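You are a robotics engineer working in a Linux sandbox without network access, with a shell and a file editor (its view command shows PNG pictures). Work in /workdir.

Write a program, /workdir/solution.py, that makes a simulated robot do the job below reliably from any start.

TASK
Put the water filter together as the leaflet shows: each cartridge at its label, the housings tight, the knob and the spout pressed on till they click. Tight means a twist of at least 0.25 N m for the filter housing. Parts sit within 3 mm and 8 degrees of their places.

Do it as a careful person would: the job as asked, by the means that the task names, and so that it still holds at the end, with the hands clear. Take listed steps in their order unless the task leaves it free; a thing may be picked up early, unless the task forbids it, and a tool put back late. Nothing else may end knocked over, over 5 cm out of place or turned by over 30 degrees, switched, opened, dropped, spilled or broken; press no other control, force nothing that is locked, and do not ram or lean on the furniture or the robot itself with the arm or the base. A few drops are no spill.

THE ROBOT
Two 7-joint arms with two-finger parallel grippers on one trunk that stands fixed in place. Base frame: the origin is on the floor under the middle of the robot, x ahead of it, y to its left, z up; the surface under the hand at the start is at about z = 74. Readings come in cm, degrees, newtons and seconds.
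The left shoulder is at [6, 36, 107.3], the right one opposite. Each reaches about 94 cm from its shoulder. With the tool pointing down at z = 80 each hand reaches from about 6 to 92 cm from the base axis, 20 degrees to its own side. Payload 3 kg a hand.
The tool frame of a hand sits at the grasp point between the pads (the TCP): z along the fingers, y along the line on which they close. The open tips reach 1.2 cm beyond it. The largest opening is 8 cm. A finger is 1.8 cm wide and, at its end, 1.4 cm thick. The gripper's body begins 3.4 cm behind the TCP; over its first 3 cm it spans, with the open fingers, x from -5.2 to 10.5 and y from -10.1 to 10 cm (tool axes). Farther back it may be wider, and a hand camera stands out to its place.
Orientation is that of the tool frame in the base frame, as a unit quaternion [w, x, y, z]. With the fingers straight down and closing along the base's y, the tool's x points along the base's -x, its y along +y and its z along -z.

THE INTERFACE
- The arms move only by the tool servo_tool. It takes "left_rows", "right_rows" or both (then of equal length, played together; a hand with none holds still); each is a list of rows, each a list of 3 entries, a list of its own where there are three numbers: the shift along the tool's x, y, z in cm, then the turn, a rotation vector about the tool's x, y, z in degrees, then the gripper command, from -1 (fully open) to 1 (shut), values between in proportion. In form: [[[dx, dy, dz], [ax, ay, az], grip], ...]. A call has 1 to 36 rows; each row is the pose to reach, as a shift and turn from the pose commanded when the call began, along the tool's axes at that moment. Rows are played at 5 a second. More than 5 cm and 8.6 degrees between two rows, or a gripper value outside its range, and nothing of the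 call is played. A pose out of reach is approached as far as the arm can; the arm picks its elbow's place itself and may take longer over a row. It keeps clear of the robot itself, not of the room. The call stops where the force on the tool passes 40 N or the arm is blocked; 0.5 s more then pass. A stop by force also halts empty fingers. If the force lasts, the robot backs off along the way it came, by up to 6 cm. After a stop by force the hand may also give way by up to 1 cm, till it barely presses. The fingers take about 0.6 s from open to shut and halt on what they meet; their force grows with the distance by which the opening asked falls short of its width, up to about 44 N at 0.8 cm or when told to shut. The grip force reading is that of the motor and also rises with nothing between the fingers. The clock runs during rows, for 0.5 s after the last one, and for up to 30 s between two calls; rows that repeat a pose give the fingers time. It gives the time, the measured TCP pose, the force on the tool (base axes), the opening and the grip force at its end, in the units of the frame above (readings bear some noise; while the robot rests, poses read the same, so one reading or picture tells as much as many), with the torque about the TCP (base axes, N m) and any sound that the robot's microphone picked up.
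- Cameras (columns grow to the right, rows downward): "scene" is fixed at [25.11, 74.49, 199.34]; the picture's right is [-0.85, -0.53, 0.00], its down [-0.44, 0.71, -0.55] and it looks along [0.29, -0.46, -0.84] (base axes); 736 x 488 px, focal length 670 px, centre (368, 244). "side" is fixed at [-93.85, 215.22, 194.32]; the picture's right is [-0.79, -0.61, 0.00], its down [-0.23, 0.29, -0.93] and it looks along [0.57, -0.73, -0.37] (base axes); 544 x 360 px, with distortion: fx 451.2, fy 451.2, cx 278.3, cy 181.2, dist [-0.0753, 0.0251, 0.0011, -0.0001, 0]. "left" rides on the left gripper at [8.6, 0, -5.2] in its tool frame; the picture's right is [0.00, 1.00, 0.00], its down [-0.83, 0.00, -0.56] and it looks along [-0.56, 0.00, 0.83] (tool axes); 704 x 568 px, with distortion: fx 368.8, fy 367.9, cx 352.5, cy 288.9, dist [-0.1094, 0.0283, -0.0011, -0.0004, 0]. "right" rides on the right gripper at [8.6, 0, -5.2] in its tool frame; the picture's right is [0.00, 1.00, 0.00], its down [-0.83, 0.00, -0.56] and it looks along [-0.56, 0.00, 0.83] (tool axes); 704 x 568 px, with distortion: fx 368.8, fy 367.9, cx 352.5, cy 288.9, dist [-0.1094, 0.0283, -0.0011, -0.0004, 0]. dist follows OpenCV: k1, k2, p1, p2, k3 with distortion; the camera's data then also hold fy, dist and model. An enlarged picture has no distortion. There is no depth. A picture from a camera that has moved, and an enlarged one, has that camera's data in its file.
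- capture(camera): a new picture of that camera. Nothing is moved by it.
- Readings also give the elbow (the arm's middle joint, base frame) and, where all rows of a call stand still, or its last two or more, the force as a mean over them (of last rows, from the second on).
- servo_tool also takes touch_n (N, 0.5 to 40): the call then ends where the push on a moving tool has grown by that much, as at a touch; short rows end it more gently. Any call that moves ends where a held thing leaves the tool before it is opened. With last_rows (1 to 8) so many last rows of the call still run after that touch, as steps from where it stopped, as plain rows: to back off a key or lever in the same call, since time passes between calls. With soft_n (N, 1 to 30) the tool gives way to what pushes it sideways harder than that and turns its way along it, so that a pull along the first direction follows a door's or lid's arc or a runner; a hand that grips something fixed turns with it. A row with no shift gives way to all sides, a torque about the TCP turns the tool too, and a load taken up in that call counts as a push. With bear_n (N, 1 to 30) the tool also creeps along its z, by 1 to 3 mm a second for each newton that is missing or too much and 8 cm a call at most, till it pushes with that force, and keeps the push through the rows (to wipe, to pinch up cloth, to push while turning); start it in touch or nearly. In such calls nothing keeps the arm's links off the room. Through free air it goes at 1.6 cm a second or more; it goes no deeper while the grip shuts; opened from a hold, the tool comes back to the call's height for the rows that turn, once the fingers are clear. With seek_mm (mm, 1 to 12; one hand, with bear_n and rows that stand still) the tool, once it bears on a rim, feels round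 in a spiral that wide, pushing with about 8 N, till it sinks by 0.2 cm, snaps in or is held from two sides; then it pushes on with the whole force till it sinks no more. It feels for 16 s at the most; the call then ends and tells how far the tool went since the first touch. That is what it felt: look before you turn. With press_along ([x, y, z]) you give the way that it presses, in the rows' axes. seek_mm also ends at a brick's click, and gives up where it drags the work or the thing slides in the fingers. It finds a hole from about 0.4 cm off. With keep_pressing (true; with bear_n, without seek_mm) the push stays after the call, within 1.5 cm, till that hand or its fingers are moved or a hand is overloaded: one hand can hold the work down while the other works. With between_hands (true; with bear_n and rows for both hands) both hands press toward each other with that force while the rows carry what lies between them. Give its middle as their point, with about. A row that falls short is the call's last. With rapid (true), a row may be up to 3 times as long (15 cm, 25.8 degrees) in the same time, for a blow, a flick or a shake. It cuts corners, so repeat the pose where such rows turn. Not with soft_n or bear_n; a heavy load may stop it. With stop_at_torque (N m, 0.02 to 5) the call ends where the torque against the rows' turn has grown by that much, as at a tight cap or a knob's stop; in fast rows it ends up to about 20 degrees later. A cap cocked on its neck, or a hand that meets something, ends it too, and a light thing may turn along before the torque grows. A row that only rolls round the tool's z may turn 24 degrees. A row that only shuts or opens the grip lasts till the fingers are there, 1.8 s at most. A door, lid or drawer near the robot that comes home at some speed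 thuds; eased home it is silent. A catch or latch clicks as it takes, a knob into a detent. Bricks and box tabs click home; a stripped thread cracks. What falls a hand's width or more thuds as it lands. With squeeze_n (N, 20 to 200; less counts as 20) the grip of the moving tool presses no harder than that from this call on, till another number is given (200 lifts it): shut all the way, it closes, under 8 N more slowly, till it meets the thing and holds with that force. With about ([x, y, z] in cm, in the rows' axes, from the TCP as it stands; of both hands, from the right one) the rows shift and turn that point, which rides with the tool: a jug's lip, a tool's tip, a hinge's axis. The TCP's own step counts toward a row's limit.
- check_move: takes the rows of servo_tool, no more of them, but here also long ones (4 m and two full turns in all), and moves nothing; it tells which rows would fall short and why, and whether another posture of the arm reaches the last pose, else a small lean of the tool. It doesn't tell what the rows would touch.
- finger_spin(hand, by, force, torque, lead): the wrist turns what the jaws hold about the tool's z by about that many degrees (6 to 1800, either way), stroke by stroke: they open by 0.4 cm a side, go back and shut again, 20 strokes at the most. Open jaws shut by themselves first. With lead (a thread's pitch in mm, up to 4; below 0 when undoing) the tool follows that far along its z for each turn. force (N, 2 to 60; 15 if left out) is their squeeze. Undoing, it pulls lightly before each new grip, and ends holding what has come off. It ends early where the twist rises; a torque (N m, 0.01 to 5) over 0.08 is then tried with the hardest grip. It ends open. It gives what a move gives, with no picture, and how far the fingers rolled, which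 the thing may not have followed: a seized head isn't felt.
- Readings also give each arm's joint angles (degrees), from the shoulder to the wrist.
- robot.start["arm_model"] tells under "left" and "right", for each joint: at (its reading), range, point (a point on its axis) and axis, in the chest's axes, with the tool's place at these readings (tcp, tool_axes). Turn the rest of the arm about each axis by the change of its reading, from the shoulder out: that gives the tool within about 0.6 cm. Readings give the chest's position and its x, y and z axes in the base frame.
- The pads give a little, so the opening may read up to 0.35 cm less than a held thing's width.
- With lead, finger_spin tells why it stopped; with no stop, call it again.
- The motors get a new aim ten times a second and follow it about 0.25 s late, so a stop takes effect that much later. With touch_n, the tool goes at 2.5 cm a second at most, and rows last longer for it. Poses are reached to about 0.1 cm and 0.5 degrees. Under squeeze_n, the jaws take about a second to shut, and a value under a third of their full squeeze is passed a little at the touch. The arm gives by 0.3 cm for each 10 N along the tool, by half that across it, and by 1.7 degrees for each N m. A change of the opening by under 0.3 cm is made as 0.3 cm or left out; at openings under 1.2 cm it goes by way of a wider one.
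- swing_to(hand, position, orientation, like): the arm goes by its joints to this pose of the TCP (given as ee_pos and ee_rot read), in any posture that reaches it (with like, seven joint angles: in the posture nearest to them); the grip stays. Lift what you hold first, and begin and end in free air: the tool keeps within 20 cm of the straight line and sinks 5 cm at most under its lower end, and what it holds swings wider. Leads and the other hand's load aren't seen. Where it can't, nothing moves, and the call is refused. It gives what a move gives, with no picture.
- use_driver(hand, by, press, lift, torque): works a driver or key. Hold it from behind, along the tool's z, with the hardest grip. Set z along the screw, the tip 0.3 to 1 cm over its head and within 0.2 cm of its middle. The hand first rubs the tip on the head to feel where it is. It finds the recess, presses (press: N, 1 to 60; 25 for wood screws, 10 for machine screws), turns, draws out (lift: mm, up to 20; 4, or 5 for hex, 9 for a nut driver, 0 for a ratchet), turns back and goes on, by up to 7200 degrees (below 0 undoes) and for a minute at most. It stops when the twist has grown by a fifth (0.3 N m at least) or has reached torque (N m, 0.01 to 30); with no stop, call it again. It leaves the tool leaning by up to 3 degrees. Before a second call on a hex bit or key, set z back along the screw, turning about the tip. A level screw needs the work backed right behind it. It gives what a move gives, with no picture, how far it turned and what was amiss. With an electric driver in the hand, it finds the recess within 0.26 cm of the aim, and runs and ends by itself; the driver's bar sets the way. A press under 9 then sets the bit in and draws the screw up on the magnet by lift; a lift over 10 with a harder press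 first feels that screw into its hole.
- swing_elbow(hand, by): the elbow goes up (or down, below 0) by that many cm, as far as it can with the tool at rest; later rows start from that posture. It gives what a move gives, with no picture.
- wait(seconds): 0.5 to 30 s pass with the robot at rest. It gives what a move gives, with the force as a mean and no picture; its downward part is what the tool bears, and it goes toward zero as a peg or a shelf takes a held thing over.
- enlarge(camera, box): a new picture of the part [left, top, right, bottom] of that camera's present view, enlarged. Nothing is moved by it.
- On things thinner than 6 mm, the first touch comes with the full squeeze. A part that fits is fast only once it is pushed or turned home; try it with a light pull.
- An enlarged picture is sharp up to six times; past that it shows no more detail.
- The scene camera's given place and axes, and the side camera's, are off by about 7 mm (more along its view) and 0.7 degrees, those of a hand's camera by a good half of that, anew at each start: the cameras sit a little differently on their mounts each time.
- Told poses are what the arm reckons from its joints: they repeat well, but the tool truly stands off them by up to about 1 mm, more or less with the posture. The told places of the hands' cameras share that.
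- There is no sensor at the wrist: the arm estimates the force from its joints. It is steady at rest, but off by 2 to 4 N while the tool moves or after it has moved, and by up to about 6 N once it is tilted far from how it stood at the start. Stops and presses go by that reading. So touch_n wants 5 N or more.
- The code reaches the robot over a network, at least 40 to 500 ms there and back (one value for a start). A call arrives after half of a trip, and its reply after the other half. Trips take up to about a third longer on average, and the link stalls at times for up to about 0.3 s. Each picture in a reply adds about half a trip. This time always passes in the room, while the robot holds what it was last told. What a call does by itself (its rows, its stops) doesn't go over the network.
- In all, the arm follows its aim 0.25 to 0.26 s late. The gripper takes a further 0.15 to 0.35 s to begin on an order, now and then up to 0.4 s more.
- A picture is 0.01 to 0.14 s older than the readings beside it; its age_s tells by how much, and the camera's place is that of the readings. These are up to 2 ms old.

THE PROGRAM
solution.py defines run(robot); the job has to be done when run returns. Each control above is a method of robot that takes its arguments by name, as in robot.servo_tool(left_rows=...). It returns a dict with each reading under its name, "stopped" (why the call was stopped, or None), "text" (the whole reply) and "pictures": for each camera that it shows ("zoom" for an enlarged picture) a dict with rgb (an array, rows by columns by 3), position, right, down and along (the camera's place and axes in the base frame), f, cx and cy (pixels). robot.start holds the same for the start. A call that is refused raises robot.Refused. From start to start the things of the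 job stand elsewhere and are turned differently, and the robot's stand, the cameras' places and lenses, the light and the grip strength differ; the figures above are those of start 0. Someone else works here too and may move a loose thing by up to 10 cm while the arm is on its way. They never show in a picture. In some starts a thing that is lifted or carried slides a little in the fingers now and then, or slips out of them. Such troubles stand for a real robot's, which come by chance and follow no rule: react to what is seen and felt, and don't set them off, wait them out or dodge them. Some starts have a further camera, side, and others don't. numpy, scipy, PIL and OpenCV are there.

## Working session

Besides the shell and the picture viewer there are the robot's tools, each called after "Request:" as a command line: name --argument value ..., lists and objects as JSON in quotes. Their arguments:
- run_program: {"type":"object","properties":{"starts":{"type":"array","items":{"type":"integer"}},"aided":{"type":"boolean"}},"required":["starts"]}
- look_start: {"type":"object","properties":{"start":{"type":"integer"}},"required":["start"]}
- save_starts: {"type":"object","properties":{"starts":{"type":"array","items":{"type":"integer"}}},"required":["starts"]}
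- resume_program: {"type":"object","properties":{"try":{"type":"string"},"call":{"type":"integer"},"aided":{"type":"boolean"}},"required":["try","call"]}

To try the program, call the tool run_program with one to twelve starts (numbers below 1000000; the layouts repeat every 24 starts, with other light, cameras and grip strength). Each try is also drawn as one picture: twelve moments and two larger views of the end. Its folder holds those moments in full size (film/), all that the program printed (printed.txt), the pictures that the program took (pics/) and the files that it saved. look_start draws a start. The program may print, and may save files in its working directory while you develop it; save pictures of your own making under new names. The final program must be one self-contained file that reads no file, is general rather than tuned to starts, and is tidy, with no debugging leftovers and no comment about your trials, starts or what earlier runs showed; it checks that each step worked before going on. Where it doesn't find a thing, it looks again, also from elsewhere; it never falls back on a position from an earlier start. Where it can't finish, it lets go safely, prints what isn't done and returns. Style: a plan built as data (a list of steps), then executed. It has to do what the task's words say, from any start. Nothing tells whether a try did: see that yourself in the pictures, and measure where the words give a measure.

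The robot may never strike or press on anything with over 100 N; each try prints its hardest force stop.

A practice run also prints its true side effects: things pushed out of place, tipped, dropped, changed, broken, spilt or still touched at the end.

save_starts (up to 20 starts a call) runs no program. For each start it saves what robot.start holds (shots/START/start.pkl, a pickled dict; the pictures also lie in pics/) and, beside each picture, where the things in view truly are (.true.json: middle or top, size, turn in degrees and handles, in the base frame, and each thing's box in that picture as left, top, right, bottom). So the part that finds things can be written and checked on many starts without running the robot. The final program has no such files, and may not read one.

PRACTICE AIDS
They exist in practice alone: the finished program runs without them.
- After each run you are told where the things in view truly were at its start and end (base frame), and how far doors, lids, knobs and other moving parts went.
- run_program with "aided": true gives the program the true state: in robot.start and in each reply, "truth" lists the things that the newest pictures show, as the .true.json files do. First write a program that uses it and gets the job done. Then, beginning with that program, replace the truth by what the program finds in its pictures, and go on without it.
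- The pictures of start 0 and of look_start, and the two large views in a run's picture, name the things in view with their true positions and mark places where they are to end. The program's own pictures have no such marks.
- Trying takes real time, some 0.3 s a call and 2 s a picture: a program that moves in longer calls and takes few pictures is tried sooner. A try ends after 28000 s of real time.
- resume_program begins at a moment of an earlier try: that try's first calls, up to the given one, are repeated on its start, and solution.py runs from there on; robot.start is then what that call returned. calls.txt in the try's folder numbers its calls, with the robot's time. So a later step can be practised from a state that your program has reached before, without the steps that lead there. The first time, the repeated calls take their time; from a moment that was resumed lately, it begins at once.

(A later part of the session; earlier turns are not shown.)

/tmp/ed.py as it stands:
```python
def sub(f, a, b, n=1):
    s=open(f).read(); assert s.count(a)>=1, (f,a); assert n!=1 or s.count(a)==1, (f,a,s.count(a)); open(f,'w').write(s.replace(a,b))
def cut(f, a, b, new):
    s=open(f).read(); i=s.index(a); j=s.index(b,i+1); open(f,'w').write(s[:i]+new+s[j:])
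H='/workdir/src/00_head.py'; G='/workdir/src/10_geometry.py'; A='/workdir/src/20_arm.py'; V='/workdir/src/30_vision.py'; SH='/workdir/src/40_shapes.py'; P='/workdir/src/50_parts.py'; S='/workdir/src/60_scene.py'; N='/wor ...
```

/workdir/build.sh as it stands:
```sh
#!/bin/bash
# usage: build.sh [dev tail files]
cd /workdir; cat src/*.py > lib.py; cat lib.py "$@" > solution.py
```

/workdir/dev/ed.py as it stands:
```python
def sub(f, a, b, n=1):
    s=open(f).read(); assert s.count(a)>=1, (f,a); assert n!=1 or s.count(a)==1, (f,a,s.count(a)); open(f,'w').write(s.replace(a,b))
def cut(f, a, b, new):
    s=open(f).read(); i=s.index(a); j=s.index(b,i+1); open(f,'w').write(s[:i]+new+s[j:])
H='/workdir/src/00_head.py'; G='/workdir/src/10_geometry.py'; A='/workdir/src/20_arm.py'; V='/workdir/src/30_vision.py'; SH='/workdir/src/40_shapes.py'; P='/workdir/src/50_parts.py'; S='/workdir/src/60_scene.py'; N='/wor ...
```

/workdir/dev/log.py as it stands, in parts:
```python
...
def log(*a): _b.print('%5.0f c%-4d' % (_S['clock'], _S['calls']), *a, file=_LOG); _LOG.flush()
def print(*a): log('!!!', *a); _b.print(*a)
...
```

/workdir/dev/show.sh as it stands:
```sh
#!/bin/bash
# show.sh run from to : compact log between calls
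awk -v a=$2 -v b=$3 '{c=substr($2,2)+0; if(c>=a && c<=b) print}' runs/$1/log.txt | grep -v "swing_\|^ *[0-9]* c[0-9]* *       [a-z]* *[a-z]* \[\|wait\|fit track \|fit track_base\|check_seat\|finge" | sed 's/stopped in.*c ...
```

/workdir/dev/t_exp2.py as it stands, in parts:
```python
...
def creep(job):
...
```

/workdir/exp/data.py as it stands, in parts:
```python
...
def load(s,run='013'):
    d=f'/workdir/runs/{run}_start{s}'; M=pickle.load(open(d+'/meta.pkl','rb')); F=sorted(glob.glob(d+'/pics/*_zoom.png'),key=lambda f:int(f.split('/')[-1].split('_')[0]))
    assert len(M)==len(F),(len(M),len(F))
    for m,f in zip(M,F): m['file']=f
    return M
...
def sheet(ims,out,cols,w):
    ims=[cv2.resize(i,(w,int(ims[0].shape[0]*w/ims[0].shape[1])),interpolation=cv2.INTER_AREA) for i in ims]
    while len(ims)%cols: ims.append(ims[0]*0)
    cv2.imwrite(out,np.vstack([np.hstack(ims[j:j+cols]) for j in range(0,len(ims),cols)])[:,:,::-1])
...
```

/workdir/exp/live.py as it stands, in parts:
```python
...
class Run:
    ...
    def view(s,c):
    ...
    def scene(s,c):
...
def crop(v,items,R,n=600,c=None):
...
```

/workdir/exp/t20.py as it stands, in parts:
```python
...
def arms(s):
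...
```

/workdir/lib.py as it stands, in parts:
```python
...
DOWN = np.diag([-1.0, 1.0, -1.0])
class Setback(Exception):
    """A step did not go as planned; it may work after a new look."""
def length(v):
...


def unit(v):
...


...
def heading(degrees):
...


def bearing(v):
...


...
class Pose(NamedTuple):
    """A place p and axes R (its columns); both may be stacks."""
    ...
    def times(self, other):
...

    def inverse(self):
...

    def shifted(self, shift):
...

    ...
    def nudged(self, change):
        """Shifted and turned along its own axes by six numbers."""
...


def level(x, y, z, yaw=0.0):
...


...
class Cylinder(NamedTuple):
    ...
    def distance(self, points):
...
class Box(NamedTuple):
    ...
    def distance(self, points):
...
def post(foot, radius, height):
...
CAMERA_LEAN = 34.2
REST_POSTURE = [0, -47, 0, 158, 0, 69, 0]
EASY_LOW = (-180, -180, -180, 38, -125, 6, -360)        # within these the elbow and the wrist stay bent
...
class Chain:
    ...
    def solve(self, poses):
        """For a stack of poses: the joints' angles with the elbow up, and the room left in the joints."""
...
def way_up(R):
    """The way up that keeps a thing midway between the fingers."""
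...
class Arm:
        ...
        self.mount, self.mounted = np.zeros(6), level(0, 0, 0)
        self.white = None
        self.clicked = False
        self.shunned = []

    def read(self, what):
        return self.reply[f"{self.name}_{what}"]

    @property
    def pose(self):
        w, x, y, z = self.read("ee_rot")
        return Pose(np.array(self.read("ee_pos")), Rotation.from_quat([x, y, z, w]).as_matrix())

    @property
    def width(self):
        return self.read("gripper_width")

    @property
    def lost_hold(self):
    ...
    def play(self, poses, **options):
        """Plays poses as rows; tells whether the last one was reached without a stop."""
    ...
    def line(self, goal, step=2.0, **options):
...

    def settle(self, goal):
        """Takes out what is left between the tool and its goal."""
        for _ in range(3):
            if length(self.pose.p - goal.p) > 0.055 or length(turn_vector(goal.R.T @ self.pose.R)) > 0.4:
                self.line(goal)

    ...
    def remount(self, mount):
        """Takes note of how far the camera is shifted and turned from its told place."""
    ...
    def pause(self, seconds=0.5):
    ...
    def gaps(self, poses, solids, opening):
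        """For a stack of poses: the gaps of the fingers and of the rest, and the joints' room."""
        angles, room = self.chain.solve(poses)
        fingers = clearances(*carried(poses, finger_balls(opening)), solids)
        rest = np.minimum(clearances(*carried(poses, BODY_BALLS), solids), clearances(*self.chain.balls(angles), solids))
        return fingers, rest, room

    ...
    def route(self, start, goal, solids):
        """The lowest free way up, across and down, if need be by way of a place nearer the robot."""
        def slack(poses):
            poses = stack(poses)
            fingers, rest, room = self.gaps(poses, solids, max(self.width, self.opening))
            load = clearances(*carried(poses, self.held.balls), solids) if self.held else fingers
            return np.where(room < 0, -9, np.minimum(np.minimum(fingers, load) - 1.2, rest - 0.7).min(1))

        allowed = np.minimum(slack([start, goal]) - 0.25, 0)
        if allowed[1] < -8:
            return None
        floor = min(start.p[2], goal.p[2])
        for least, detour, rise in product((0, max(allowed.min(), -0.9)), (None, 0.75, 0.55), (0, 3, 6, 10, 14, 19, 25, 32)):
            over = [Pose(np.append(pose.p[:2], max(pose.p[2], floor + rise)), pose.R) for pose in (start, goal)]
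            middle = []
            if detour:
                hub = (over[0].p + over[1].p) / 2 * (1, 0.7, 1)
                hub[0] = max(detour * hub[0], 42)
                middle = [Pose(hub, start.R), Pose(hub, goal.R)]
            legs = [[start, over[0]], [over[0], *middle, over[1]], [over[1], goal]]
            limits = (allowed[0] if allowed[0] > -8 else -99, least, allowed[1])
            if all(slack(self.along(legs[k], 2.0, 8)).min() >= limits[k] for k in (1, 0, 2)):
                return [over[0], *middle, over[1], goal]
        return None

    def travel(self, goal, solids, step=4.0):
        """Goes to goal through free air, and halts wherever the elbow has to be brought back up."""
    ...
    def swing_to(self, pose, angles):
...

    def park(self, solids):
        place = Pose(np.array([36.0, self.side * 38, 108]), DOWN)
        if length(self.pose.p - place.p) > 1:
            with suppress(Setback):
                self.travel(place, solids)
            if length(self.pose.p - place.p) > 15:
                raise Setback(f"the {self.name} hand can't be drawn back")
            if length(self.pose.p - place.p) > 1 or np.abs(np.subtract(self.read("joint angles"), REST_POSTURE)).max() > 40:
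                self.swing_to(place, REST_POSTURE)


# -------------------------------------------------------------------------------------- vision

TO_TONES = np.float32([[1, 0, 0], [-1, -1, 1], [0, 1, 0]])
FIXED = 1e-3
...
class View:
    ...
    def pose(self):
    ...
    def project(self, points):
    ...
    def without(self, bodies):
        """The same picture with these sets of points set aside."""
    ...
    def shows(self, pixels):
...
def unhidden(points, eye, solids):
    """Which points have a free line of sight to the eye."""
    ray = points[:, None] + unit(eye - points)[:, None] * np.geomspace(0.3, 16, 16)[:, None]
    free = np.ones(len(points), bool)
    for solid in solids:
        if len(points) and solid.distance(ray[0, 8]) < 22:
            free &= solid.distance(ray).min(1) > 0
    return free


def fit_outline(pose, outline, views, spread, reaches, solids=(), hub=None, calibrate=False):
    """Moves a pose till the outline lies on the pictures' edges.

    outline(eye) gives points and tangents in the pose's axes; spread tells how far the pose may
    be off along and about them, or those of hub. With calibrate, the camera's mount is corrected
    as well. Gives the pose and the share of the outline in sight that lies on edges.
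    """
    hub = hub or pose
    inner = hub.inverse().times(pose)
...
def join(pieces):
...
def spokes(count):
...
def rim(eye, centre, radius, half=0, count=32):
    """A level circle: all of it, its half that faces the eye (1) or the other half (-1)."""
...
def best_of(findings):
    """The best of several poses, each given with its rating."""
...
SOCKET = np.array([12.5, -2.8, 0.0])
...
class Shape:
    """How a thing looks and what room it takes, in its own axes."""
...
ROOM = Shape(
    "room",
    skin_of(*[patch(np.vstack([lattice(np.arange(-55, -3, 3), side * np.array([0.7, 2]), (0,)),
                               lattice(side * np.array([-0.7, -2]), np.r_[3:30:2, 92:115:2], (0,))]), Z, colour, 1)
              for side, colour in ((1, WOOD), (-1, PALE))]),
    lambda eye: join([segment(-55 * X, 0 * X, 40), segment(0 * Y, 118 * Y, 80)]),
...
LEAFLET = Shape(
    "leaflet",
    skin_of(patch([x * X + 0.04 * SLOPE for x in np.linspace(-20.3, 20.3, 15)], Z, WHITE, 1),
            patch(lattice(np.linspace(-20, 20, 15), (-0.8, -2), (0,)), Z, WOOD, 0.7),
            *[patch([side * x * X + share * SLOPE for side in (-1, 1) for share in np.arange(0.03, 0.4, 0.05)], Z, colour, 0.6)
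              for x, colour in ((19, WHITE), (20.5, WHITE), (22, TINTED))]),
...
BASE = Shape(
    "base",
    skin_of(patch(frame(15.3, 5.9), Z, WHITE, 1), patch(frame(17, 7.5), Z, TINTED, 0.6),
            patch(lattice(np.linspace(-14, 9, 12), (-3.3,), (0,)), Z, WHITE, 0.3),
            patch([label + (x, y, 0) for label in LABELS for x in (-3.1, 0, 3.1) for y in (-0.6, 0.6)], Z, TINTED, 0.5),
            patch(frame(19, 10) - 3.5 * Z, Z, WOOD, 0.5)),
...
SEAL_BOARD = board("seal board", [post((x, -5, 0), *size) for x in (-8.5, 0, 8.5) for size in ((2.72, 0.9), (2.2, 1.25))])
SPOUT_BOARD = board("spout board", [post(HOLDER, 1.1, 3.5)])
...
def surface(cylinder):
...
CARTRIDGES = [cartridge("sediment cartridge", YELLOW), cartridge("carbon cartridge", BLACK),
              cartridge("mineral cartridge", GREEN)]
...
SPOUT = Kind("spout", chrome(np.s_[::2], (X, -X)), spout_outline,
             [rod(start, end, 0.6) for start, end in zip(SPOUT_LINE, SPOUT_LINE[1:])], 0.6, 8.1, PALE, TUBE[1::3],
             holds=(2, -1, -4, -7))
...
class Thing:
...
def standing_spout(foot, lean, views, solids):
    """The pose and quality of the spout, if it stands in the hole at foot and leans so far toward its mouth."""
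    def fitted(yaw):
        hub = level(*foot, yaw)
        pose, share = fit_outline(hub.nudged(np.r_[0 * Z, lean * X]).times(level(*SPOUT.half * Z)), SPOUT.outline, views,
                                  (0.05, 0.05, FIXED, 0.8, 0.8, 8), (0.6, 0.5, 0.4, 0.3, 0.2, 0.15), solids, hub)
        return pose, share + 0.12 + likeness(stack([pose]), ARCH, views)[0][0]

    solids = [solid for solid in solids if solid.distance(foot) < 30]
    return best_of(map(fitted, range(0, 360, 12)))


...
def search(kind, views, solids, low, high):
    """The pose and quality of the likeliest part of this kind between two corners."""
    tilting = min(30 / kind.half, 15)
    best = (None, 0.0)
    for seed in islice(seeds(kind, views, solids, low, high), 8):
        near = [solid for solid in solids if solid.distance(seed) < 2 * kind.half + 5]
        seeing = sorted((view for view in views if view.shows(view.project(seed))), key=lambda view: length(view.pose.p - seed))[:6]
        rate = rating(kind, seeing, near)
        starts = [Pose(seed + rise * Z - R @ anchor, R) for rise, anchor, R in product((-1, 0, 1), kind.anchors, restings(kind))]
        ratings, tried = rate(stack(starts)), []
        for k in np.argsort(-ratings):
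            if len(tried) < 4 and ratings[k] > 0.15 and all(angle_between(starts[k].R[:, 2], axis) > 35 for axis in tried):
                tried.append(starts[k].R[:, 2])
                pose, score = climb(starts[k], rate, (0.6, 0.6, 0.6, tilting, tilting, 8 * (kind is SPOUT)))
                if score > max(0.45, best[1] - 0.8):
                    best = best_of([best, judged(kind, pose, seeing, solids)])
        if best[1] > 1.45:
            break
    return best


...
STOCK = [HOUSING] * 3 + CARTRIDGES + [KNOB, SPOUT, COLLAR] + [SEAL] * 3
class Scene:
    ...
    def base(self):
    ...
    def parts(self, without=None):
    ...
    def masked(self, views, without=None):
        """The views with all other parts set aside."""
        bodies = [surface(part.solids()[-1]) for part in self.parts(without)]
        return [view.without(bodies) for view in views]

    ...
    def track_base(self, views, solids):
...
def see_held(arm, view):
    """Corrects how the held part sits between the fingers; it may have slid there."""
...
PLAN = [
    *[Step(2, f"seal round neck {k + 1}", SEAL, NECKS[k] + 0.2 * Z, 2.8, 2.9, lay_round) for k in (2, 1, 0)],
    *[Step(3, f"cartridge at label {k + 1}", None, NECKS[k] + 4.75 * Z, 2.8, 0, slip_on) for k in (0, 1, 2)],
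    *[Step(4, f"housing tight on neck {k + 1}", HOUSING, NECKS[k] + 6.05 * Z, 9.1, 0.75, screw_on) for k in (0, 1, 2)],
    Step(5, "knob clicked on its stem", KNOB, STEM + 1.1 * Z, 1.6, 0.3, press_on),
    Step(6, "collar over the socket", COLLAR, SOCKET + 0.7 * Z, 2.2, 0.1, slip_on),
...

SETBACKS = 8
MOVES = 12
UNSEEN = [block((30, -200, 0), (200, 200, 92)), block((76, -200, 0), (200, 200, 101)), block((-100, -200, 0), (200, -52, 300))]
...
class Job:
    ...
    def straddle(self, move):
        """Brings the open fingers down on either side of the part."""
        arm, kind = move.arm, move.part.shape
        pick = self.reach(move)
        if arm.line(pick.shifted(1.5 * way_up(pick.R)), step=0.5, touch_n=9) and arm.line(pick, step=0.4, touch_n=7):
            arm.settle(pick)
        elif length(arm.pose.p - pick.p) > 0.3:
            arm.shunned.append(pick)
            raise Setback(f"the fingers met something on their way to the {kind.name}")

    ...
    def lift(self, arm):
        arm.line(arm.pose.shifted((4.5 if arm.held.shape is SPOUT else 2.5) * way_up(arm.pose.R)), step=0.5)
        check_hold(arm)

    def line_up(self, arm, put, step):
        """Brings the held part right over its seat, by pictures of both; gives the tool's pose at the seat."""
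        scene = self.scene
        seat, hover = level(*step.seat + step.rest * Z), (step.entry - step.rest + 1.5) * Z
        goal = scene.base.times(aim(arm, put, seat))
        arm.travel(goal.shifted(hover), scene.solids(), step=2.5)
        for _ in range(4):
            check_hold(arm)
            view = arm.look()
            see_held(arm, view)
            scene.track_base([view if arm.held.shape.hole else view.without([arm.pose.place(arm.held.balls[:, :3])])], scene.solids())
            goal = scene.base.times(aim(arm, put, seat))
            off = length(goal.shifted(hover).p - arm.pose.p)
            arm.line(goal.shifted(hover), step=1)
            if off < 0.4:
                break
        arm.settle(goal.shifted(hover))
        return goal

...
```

```bash
cd /workdir && grep -n "check_move\|travel failed\|!!!\|move st\|move fit t left" runs/031_start80/log.txt | tail -32 | cut -c1-330 | sed 's/  */ /g' | head -22; tail -5 runs/031_start80/log.txt | cut -c1-200
```

```text
455: 1652 c924 !!! spout clicked into the socket: the left hand can't be drawn back
457: 1655 c927 check_move 9 [ 62. 51. -2. 76. -73. 48. -69.] left hand would fall short: row 1, 2, 3, 4, 5, 6, 7, 8, 9 (row 1: the arm would meet the other arm; short by 6.0 cm and 0.0 degrees; another posture of the arm reaches the last pose)
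458: 1655 c927 travel failed: the left hand has no free way to [ 56. 4. 113.]
459: 1655 c928 check_move 9 [ 62. 51. -2. 76. -73. 48. -69.] left hand would fall short: row 1, 2, 3, 4, 5, 6, 7, 8, 9 (row 1: the arm would meet the other arm; short by 6.0 cm and 0.0 degrees; another posture of the arm reaches the last pose)
460: 1655 c928 travel failed: the left hand has no free way to [ 55. 35. 113.]
461: 1655 c929 check_move 10 [ 62. 51. -2. 76. -73. 48. -69.] left hand would fall short: row 1, 2, 3, 4, 5, 6, 7, 8, 9, 10 (row 1: the arm would meet the other arm; short by 6.0 cm and 0.0 degrees; another posture of the arm reaches the last pose)
462: 1655 c929 travel failed: the left hand has no free way to [ 56. 30. 108.]
463: 1655 c930 check_move 8 [ 62. 51. -2. 76. -73. 48. -69.] left hand would fall short: row 1, 2, 3, 4, 5, 6, 7, 8 (row 1: the arm would meet the other arm; short by 6.0 cm and 0.0 degrees; another posture of the arm reaches the last pose)
464: 1655 c930 travel failed: the left hand has no free way to [ 55. 33. 109.]
465: 1655 c931 check_move 9 [ 62. 51. -2. 76. -73. 48. -69.] left hand would fall short: row 1, 2, 3, 4, 5, 6, 7, 8, 9 (row 1: the arm would meet the other arm; short by 6.0 cm and 0.0 degrees; another posture of the arm reaches the last pose)
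466: 1655 c931 travel failed: the left hand has no free way to [ 70. 35. 106.]
467: 1655 c932 check_move 9 [ 62. 51. -2. 76. -73. 48. -69.] left hand would fall short: row 1, 2, 3, 4, 5, 6, 7, 8, 9 (row 1: the arm would meet the other arm; short by 6.0 cm and 0.0 degrees; another posture of the arm reaches the last pose)
468: 1655 c932 travel failed: the left hand has no free way to [ 46. 25. 112.]
469: 1655 c933 check_move 9 [ 62. 51. -2. 76. -73. 48. -69.] left hand would fall short: row 1, 2 (row 1: the arm would meet the other arm; short by 6.0 cm and 0.0 degrees; another posture of the arm reaches the last pose)
470: 1655 c933 travel failed: the left hand has no free way to [ 36. 38. 108.]
471: 1655 c933 !!! spout clicked into the socket: the left hand can't be drawn back
473: 1658 c936 check_move 9 [ 62. 51. -2. 76. -73. 48. -69.] left hand would fall short: row 1, 2, 3, 4, 5, 6, 7, 8, 9 (row 1: the arm would meet the other arm; short by 6.0 cm and 0.0 degrees; another posture of the arm reaches the last pose)
474: 1658 c936 travel failed: the left hand has no free way to [ 56. 4. 113.]
475: 1658 c937 check_move 9 [ 62. 51. -2. 76. -73. 48. -69.] left hand would fall short: row 1, 2, 3, 4, 5, 6, 7, 8, 9 (row 1: the arm would meet the other arm; short by 6.0 cm and 0.0 degrees; another posture of the arm reaches the last pose)
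476: 1658 c937 travel failed: the left hand has no free way to [ 55. 35. 113.]
477: 1658 c938 check_move 10 [ 62. 51. -2. 76. -73. 48. -69.] left hand would fall short: row 1, 2, 3, 4, 5, 6, 7, 8, 9, 10 (row 1: the arm would meet the other arm; short by 6.0 cm and 0.0 degrees; another posture of the arm reaches the last pose)
478: 1658 c938 travel failed: the left hand has no free way to [ 56. 30. 108.]
 1661 c944       servo l {} [ 52.74 -29.76  90.49] F [1.5, 1.1, -0.6] w 7.99 gf 0.1  left hand out of reach, approached as far as the arm can: row 1 (row 1: the arm would meet the other arm; short by 
 1661 c944  !!! Not done: spout clicked into the socket
 1667 c947       swing_to left [ 30. -30.   0. 160. -14.  36. -15.] 
 1671 c949       swing_to left [  1. -47.   0. 160.   0.  66.  -6.] 
 1672 c950  END real 4424 cpu 250
```

```bash
cd /workdir && export OMP_NUM_THREADS=1 OPENBLAS_NUM_THREADS=1 && cat > /tmp/e1.py <<'E'
exec(open('/workdir/dev/ed.py').read())
# sight lines and masks
sub(V,"np.geomspace(0.3, 16, 16)[:, None]","np.r_[0.3:3:0.45, 3:20:1.1][:, None]")
sub(V,"solid.distance(ray[0, 8]) < 22","solid.distance(ray[0, 12]) < 22")
sub(P,'''    @property
    def balls(self):
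        return np.pad(self.pose.place''','''    def surfaces(self):
        return [surface(solid) for solid in self.solids()]

    @property
    def balls(self):
        return np.pad(self.pose.place''')
sub(S,"bodies = [surface(part.solids()[-1]) for part in self.parts(without)]","bodies = [points for part in self.parts(without) for points in part.surfaces()]")
# standing spout
sub(P,'''    solids = [solid for solid in solids if solid.distance(foot) < 30]
    return best_of(map(fitted, range(0, 360, 12)))''','''    views, solids = nearest(views, foot + SPOUT.half * Z, 5), [solid for solid in solids if solid.distance(foot) < 30]
    return best_of(map(fitted, range(0, 360, 5)))''')
sub(P,'''        seeing = sorted((view for view in views if view.shows(view.project(seed))), key=lambda view: length(view.pose.p - seed))[:6]
''','''        seeing = nearest(views, seed, 6)
''')
sub(V,'''def fit_outline(''','''def nearest(views, point, count):
    """So many of the views that show a point, the nearest first."""
    return sorted((view for view in views if view.shows(view.project(point))), key=lambda view: length(view.pose.p - point))[:count]


def fit_outline(''')
# routes
sub(A,'''        for least, detour, rise in product((0, max(allowed.min(), -0.9)), (None, 0.75, 0.55), (0, 3, 6, 10, 14, 19, 25, 32)):''',
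'''        margins = (1.5, 0, -0.5, -0.9)[not self.held:]
        for least, detour, rise in product(margins, (None, 0.75, 0.55), (0, 3, 6, 10, 14, 19, 25, 32)):''')
sub(A,'''limits = (allowed[0] if allowed[0] > -8 else -99, least, allowed[1])''','''limits = (min(allowed[0], least) if allowed[0] > -8 else -99, least, min(allowed[1], least))''')
sub(A,'''        angles, room = self.chain.solve(poses)
        fingers =''','''        angles, room = self.chain.solve(poses)
        solids = solids + [post(PARKED * (1, -self.side, 1) - 5 * Z, 14, 60)]
        fingers =''')
sub(A,"REST_POSTURE =","PARKED = np.array([36.0, 38.0, 108.0])                  # the left hand's place while the right one works\nREST_POSTURE =")
cut(A,"    def park(self, solids):","                self.swing_to(place, REST_POSTURE)",'''    def park(self, solids):
        place = Pose(PARKED * (1, self.side, 1), DOWN)
        if length(self.pose.p - place.p) > 1:
            for _ in range(3):
                with suppress(Setback):
                    self.travel(place, solids)
                if length(self.pose.p - place.p) < 15:
                    break
                self.line(self.pose.shifted(6 * unit(place.p - self.pose.p)), step=1, touch_n=9)
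            else:
                raise Setback(f"the {self.name} hand can't be drawn back")
            if length(self.pose.p - place.p) > 1 or np.abs(np.subtract(self.read("joint angles"), REST_POSTURE)).max() > 40:
''')
sub(A,'''    def settle(self, goal):''','''    def creep(self, goal, step, touch):
        """Goes toward goal till it feels a touch twice at one place; tells whether it got there."""
        for _ in range(4):
            before = self.pose.p
            if self.line(goal, step, touch_n=touch):
                return True
            if length(self.pose.p - before) < 0.2:
                break
        return False

    def settle(self, goal):''')
sub(J,"if arm.line(pick.shifted(1.5 * way_up(pick.R)), step=0.5, touch_n=9) and arm.line(pick, step=0.4, touch_n=7):","if arm.creep(pick.shifted(1.5 * way_up(pick.R)), 0.5, 9) and arm.creep(pick, 0.4, 7):")
sub(J,"(4.5 if arm.held.shape is SPOUT else 2.5)","(6.5 if arm.held.shape is SPOUT else 2.5)")
sub(J,"SETBACKS = 8","SETBACKS = 12")
sub(J,"MOVES = 12","MOVES = 16")
E
python /tmp/e1.py && ./build.sh dev/log.py && cat > exp/t44.py <<'E'
import sys; sys.path.insert(0,'/workdir/exp')
from live import *
import re,time
# held spout: multi-start and socket fit
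SOCK=lambda eye: join([rim(eye,SOCKET+2.2*Z,r,count=24) for r in (0.66,1.05)])
ims=[]
for s in range(72,84):
    R=Run(f'031_start{s}'); L=open(R.d+'/log.txt').read()
    for x in re.finditer(r'see_held spout \[(\d+)\].*',L):
        c=int(x[1]); v=R.view(c); arm=v.arm; sc=R.scene(c); t=R.M[c]['truth']['swivel spout'][0]; tb=R.M[c]['truth']['filter base'][0]
        def fitted(x,z,a,spread):
            hub=arm.pose.nudged(np.array([x,0,z,0,a,0]))
            return fit_outline(hub.times(arm.held.pose),SPOUT.outline,[v],spread,(0.6,0.45,0.3,0.2,0.12,0.1),hub=hub)
        p0,s0=fitted(0,0,0,(0.1,0.03,0.05,1,2,FIXED)); t0=time.time()
        res=[(fitted(*sl,(0.2,0.03,0.2,1,2,FIXED)),sl) for sl in product((-.6,0,.6),np.arange(0,3,.5),(-4,0,4))]
        (p1,s1),sl=max(res,key=lambda r:r[0][1])
        e=lambda p: np.array(t['centre'])-p.place((0,-3.6,0))
        print(s,c,'s0 %.2f'%s0,e(p0),'| s1 %.2f'%s1,np.array(sl),e(p1),'%.1fs'%(time.time()-t0),flush=True)
E
python exp/t44.py
```

```text
72 1065 s0 0.55 [ 0.05  0.1  -0.07] | s1 0.58 [-0.6  0.  -4. ] [ 1.08  0.17 -0.35] 0.7s
74 749 s0 0.58 [ 0.15 -0.08 -0.02] | s1 0.67 [ 0.  2. -4.] [0.72 0.05 1.87] 0.8s
75 718 s0 0.62 [ 0.01  0.12 -0.06] | s1 0.68 [0.6 2.5 0. ] [-0.15  0.14  2.21] 0.7s
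76 1137 s0 0.66 [ 0.08 -0.07 -0.03] | s1 0.73 [-0.6  0.5  0. ] [ 0.57 -0.03  0.44] 0.8s
77 749 s0 0.63 [ 0.12  0.08 -0.07] | s1 0.67 [ 0.6  1.  -4. ] [0.12 0.06 0.8 ] 0.8s
78 768 s0 0.58 [0.04 0.07 0.01] | s1 0.61 [ 0.6  1.  -4. ] [0.02 0.06 0.88] 0.8s
79 720 s0 0.54 [ 0.05  0.04 -0.02] | s1 0.69 [-0.6  2.5  0. ] [1.14 0.06 2.34] 0.8s
80 778 s0 0.56 [ 0.18  0.01 -0.  ] | s1 0.67 [-0.6  1.  -4. ] [ 1.29 -0.09  0.73] 0.8s
81 710 s0 0.70 [0.11 0.11 0.  ] | s1 0.70 [ 0.6  0.  -4. ] [-0.17  0.1   0.02] 0.8s
82 633 s0 0.54 [-0.01 -0.02 -0.09] | s1 0.60 [ 0.6  1.  -4. ] [-0.01  0.    0.8 ] 0.9s
83 892 s0 0.30 [-0.12 -0.09 -1.92] | s1 0.58 [-0.6  2.   0. ] [ 0.8  -0.03  0.02] 0.8s
83 999 s0 0.59 [ 0.29  0.1  -0.15] | s1 0.65 [ 0.   0.5 -4. ] [-0.08  0.13  0.23] 0.8s
```

```bash
cd /workdir && export OMP_NUM_THREADS=1 OPENBLAS_NUM_THREADS=1 && cat > exp/t45.py <<'E'
import sys; sys.path.insert(0,'/workdir/exp')
from live import *
ims=[]
for s,c in ((83,892),(80,778),(79,720)):
    R=Run(f'031_start{s}'); v=R.view(c); p=v.arm.pose.times(v.arm.held.pose)
    ims.append(crop(v,[(SPOUT,p)],9,700,c=p.place((0,-2,2))))
for s,c in ((83,892),(80,778),(79,720)):
    R=Run(f'031_start{s}'); v=R.view(c); p=v.arm.pose.times(v.arm.held.pose)
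    ims.append(crop(v,[],3.2,700,c=p.place((0,0,-8.8))))
sheet(ims,'v/a.png',3,600)
E
python exp/t45.py
```

```text
(no output)
```

View /workdir/v/a.png

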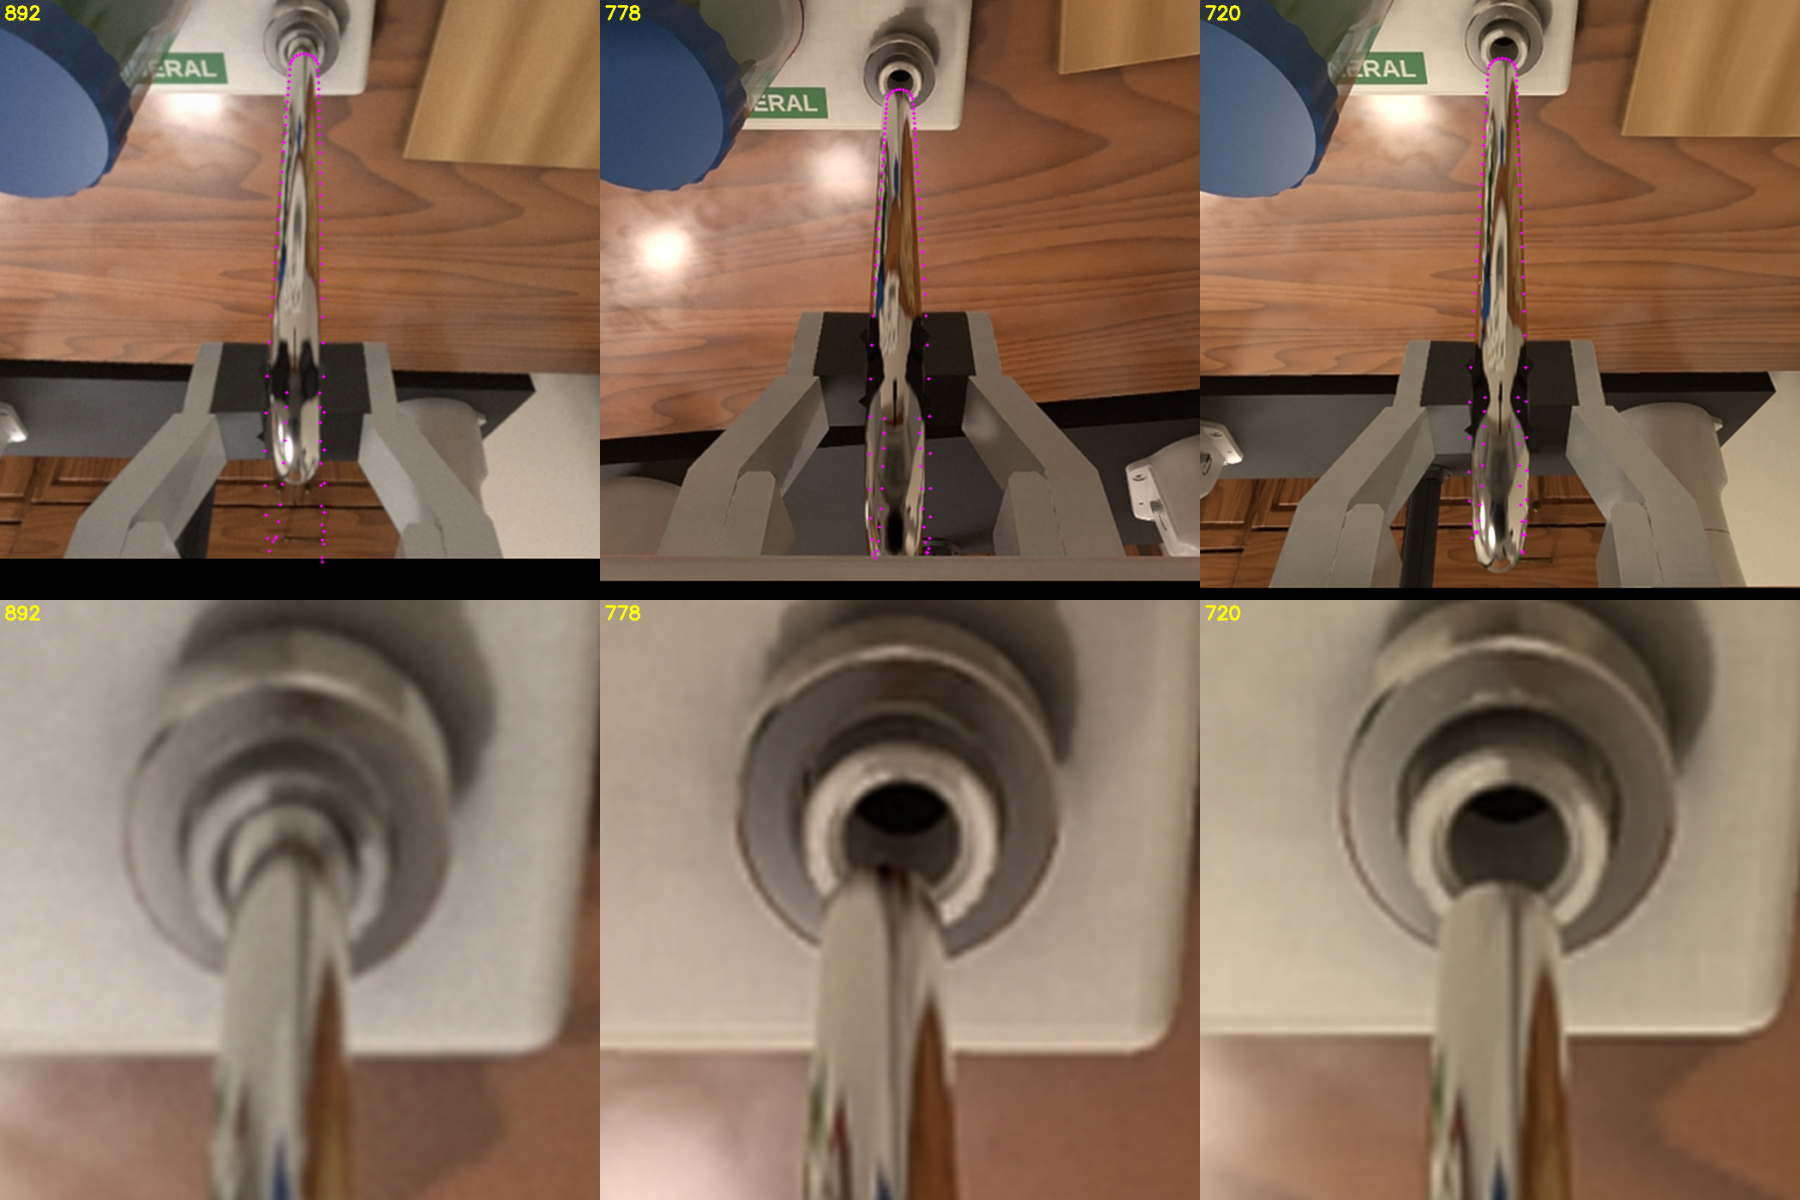

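```bash
cd /workdir && dev/show.sh 031_start80 755 790 170 | head -20; python - <<'E'
import pickle
M=pickle.load(open('/workdir/runs/031_start80/meta.pkl','rb')); print([m['call'] for m in M if 750<m['call']<790])
E
sed -n 760,764p runs/031_start80/calls.txt
```

```text
 1417 c758 ===== spout clicked into the socket real 3763 cpu 210
 1417 c758 move fit t right spout [ 65.12 -35.47 83.3 ] cost 5.3 pick[tw 178 lean 1] put[tw 170 lean 0] [59.54 -7.04 91.27] 0.1s
 1428 c766 standing_spout 0 [763, 766] q 1.49 yaw -89.3 TRUE d [ 0.09 0.1 -0.06] tilt 1 yaw -90.0
 1428 c766 track spout [ 65.11 -35.56 83.3 ] tilt 1 TRUE d [-3.51 0.06 -0.1 ] tilt 1 yaw -90.0 0.8s
 1428 c766 move fit t right spout [ 65.11 -35.56 83.3 ] cost 5.3 pick[tw 180 lean 0] put[tw 170 lean 0] [59.54 -7.04 91.27] 0.1s
 1436 c770 r {'touch_n': 9} [ 64.58 -35.53 90.4 ] F [-1.4, 1.3, 1.2] w 2.59 gf 0.0 
 1438 c771 r {'touch_n': 7} [ 64.62 -35.58 88.9 ] F [-0.8, 0.7, 0.6] w 2.59 gf 0.1 
 1441 c773 r {'squeeze_n': 40} [ 64.59 -35.54 88.92] F [-1.1, 1.0, 1.0] w 1.13 gf 34.7 
 1448 c778 see_held spout [778] share 0.57 moved [-0.07 -0.11 0. ] [ 0.96 -0.55 -0. ] TRUE d [ 0.18 0.01 -0. ] tilt 1 yaw -100.0 est tilt 1.3 yaw -98.3
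 1452 c780 r {'touch_n': 6} [59.62 -6.94 93.15] F [-1.0, 0.7, 1.2] w 1.13 gf 35.1 TOUCH
 1455 c782 r {'touch_n': 6} [60.07 -6.95 93.41] F [-1.3, 0.1, 1.6] w 1.13 gf 35.3 TOUCH
 1459 c784 r {'touch_n': 6} [59.81 -6.64 93.24] F [-0.4, 1.0, 0.5] w 1.13 gf 34.8 TOUCH
 1463 c786 r {'touch_n': 6} [59.54 -6.7 93.2 ] F [-0.1, 0.9, 0.7] w 1.13 gf 35.1 TOUCH
 1467 c788 r {'touch_n': 6} [59.32 -6.88 93.4 ] F [0.2, 0.7, 0.2] w 1.13 gf 34.8 TOUCH
 1470 c790 r {'touch_n': 6} [59.46 -7.22 93.41] F [-1.2, 1.1, 0.7] w 1.13 gf 35.3 TOUCH
[755, 758, 763, 766, 769, 778]
760 1421.2 s servo_tool
761 1421.3 s check_move
762 1423.9 s servo_tool
763 1424.0 s enlarge
764 1424.2 s check_move
```

Request:
save_starts --starts '[80]'

```text
shots/80: start.pkl, pics/000_scene.true.json, pics/000_right.true.json, pics/000_left.true.json, pics/000_side.true.json
```

```bash
cd /workdir && export OMP_NUM_THREADS=1 OPENBLAS_NUM_THREADS=1 && cat > exp/t46.py <<'E'
import sys; sys.path.insert(0,'/workdir/exp')
from live import *
import re,time
SOCK=Shape('s',None,lambda eye: join([rim(eye,SOCKET+2.2*Z,r,count=32) for r in (0.66,1.05)]),[])
ims=[]
for s in range(72,84):
    R=Run(f'031_start{s}'); L=open(R.d+'/log.txt').read()
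    for x in re.finditer(r'see_held spout \[(\d+)\].*',L):
        c=int(x[1]); v=R.view(c); arm=v.arm; sc=R.scene(c); see_held(arm,v); p=arm.pose.times(arm.held.pose); held=Thing(SPOUT,p)
        b0=sc.base
        try: sc.track_base([v.without(held.surfaces())],sc.solids())
        except Setback: print('no base')
        hub=sc.base.times(level(*SOCKET))
        b,share=fit_outline(sc.base,SOCK.outline,[v.without(held.surfaces())],(0.3,0.3,FIXED,FIXED,FIXED,FIXED),(0.25,0.2,0.15,0.1,0.08))
        z=re.search(r"touch_n': 6\} \[(.*?)\]",L[x.end():])[1]; tb=R.M[c]['truth']['filter base'][0]; T=level(*tb['centre'],tb['yaw']).place(SOCKET)
        print(s,c,'labels moved',(sc.base.place(SOCKET)-b0.place(SOCKET))[:2],'socket moved',(b.place(SOCKET)-sc.base.place(SOCKET))[:2],'%.2f'%share,'first',z,'yaw %.1f true %.0f'%(bearing(b.R[:,0]),tb['yaw']),flush=True)
        ims.append(crop(v,[(SOCK,b),(SPOUT,p)],2.2,450,c=b.place(SOCKET+2.5*Z)))
sheet(ims,'v/a.png',4,450)
E
python exp/t46.py
```

```text
72 1065 labels moved [-0.07 -0.09] socket moved [ 0.03 -0.01] 0.82 first 65.64 -7.98 91.34 yaw -87.2 true -87
74 749 labels moved [0.04 0.08] socket moved [0.04 0.01] 0.85 first  66.21 -23.91  91.32 yaw -83.2 true -83
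75 718 labels moved [ 0.1  -0.19] socket moved [-0.    0.01] 0.81 first  62.07 -12.66  91.29 yaw -92.1 true -92
76 1137 labels moved [-0.07 -0.13] socket moved [ 0.03 -0.01] 0.72 first  63.53 -13.87  91.33 yaw -88.6 true -89
77 749 labels moved [-0.04 -0.1 ] socket moved [0.04 0.01] 0.79 first  61.19 -23.77  91.34 yaw -90.3 true -90
78 768 labels moved [ 0.03 -0.06] socket moved [ 0.   -0.01] 0.78 first  63.19 -12.01  91.35 yaw -96.6 true -97
79 720 labels moved [0.1  0.06] socket moved [ 0.04 -0.02] 0.80 first  64.92 -13.4   93.05 yaw -89.4 true -90
80 778 labels moved [0.13 0.08] socket moved [ 0.01 -0.03] 0.84 first 59.62 -6.94 93.15 yaw -99.0 true -99
81 710 labels moved [-0.01 -0.08] socket moved [ 0.03 -0.01] 0.83 first  68.56 -18.52  91.35 yaw -90.1 true -90
82 633 labels moved [-0.04 -0.09] socket moved [ 0.03 -0.02] 0.81 first  59.79 -24.21  91.36 yaw -91.6 true -92
83 892 labels moved [-0.2   0.16] socket moved [ 0.1  -0.04] 0.55 first  66.35 -13.41  93.1  yaw -86.3 true -86
no base
83 999 labels moved [0. 0.] socket moved [ 0.03 -0.33] 0.15 first  66.03 -13.64  88.7  yaw -86.0 true -86
```

View /workdir/v/a.png

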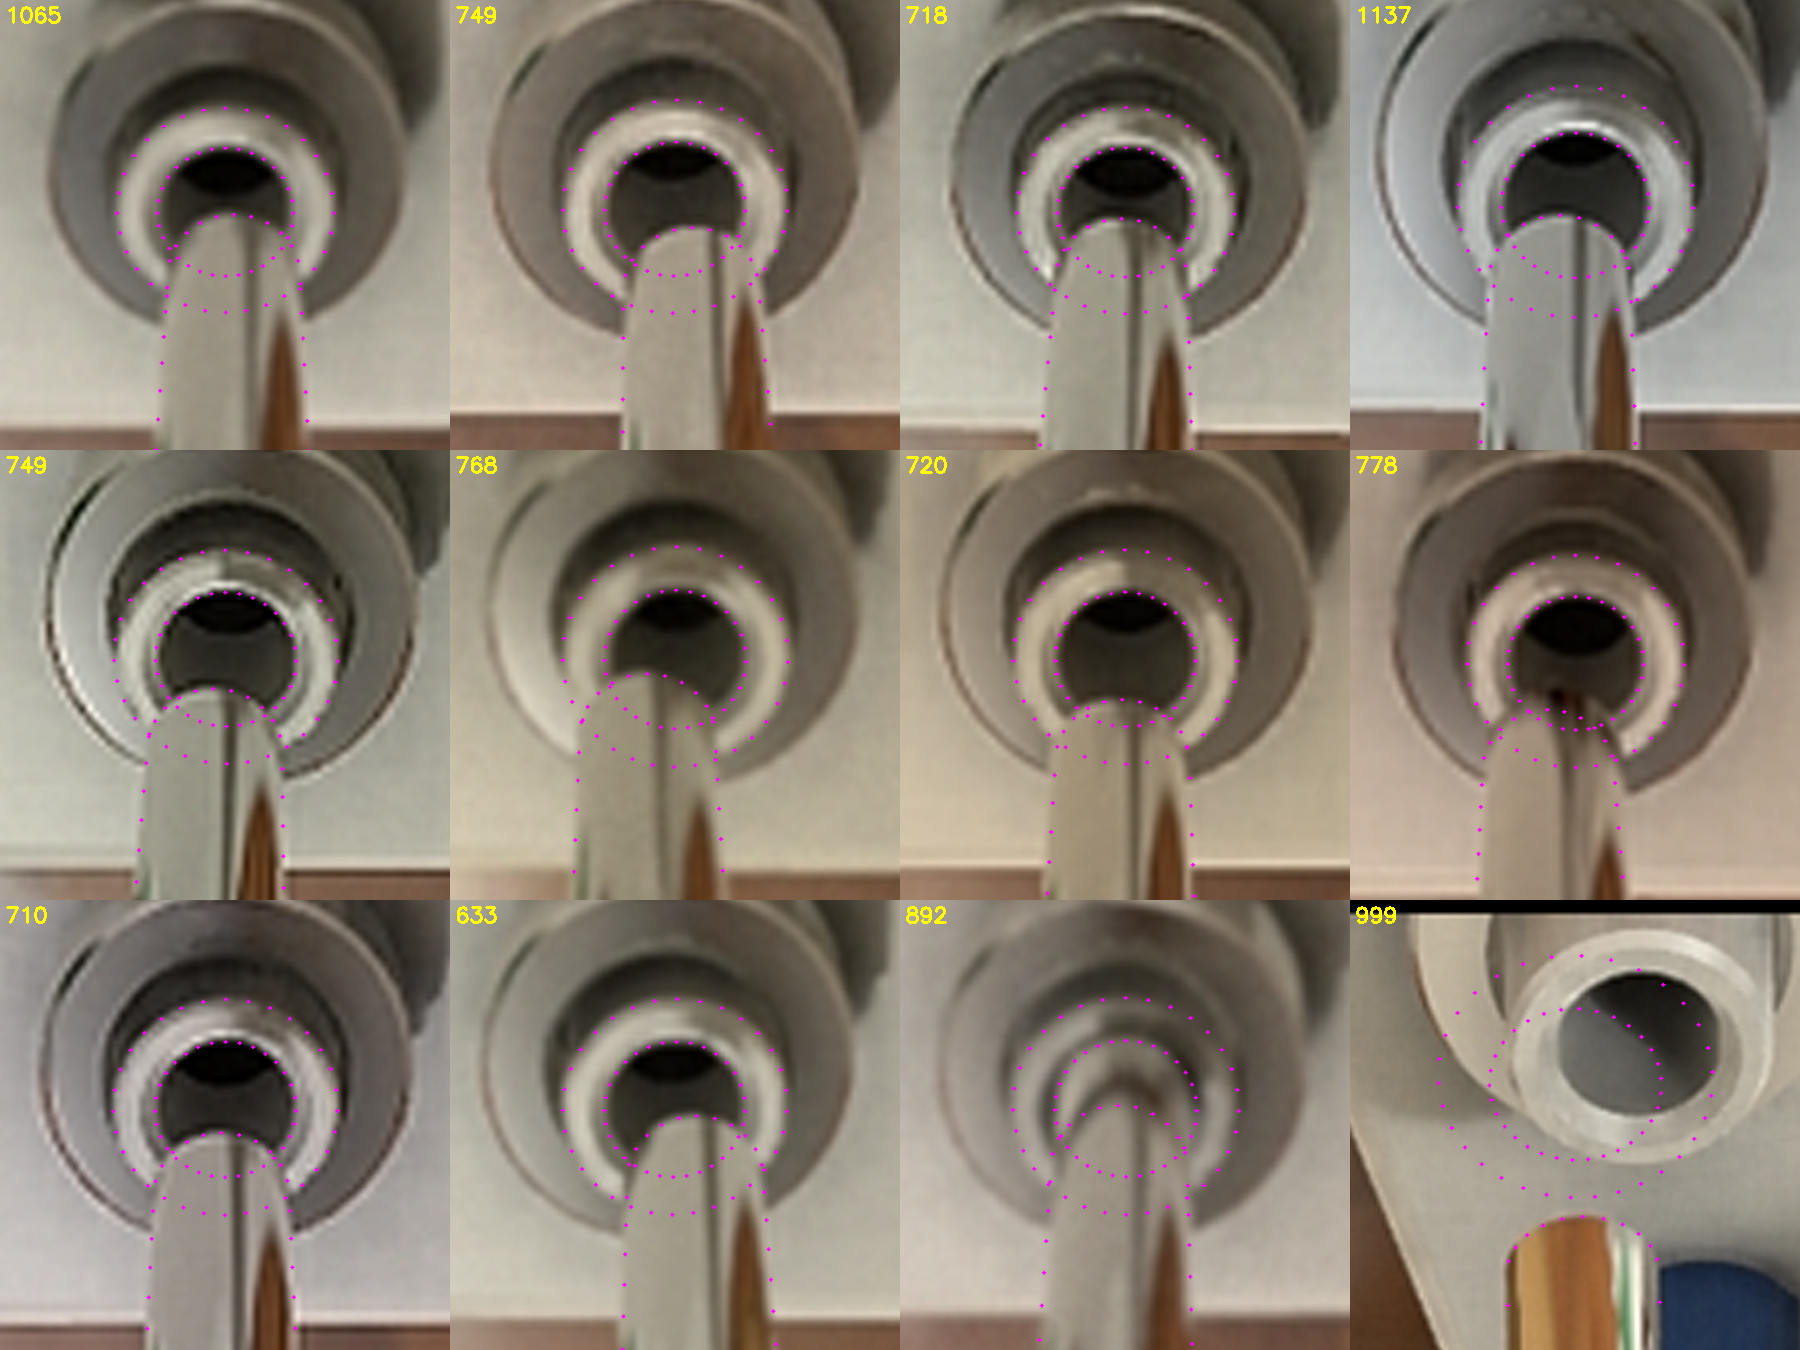

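```bash
cd /workdir && cat > dev/resume.py <<'E'
# rebuilds the job's state from an earlier logged try
def _resumed(robot, run, start, call):
    robot.start = {**_pickle.load(open('/workdir/shots/%d/start.pkl' % start, 'rb')), **{k: v for k, v in robot.start.items() if k != 'pictures'}}
    M = {m['call']: m for m in _pickle.load(open('/workdir/runs/%s/meta.pkl' % run, 'rb'))}; m = M[call]
    K = {k.name: k for k in [BASE, ROOM, LEAFLET, SEAL_BOARD, SPOUT_BOARD] + STOCK}
    job = Job(robot); sc = job.scene
    sc.fixtures = {K[n]: Pose(*p) for n, p in m['fixtures'].items()}
    sc.loose = [Thing(K[n], Pose(*p)) for n, p in m['loose']]; sc.fitted = [Thing(K[n], Pose(*p)) for n, p in m['fitted']]
    job.done = [s.name for s in PLAN[:len(sc.fitted)]]; job.cartridges = CARTRIDGES; job.lost = False
    for arm in job.arms:
        last = [x for x in M.values() if x['hand'] == arm.name][-1]; arm.remount(last['mount']); arm.white = last['white']
        if m['held'] and m['hand'] == arm.name: arm.held = Thing(K[m['held'][0]], Pose(*m['held'][1])); arm.opening = 0
    return job
E
cat > dev/t_cap.py <<'E'
def _run(robot):
    job = _resumed(robot, '031_start80', 80, 778); arm = job.arms[1]; arm.pause()
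    put = job.scene.base.inverse().times(arm.pose); step = PLAN[-1]
    for d, a in [(0, 0)] + list(product((.25, .4, .55, .7), (0, 90, 180, 270))):
        goal = job.line_up(arm, put, step).shifted(d * heading(a)); arm.line(goal.shifted(3.2 * Z))
        h = lambda: round(arm.pose.p[2] - goal.p[2], 2); res = []
        arm.line(goal.shifted(1.0 * Z), step=.4, touch_n=6); res.append(h())
        if h() > 1.3: arm.line(goal.shifted(.8 * Z), step=.2, touch_n=18); res.append(h())
        if h() > 1.3:
            low = goal.shifted(1.7 * Z)
            arm.play([low] + [low.shifted(s) for s in .4 * spokes(10)] + [low.shifted(.4 * X), low, low]); f = arm.read('force')
            arm.line(goal.shifted(.8 * Z), step=.2, touch_n=8); res.append((h(), f))
        log('RESULT', d, a, res)
        arm.line(goal.shifted(4 * Z), step=1)
E
python - <<'E'
exec(open('/workdir/dev/ed.py').read())
sub(J,"arm.travel(goal.shifted(hover), scene.solids(), step=2.5)","arm.travel(goal.shifted(hover + 2 * Z), scene.solids(), step=2.5)")
E
./build.sh dev/log.py dev/resume.py dev/t_cap.py
```

```text
(no output)
```

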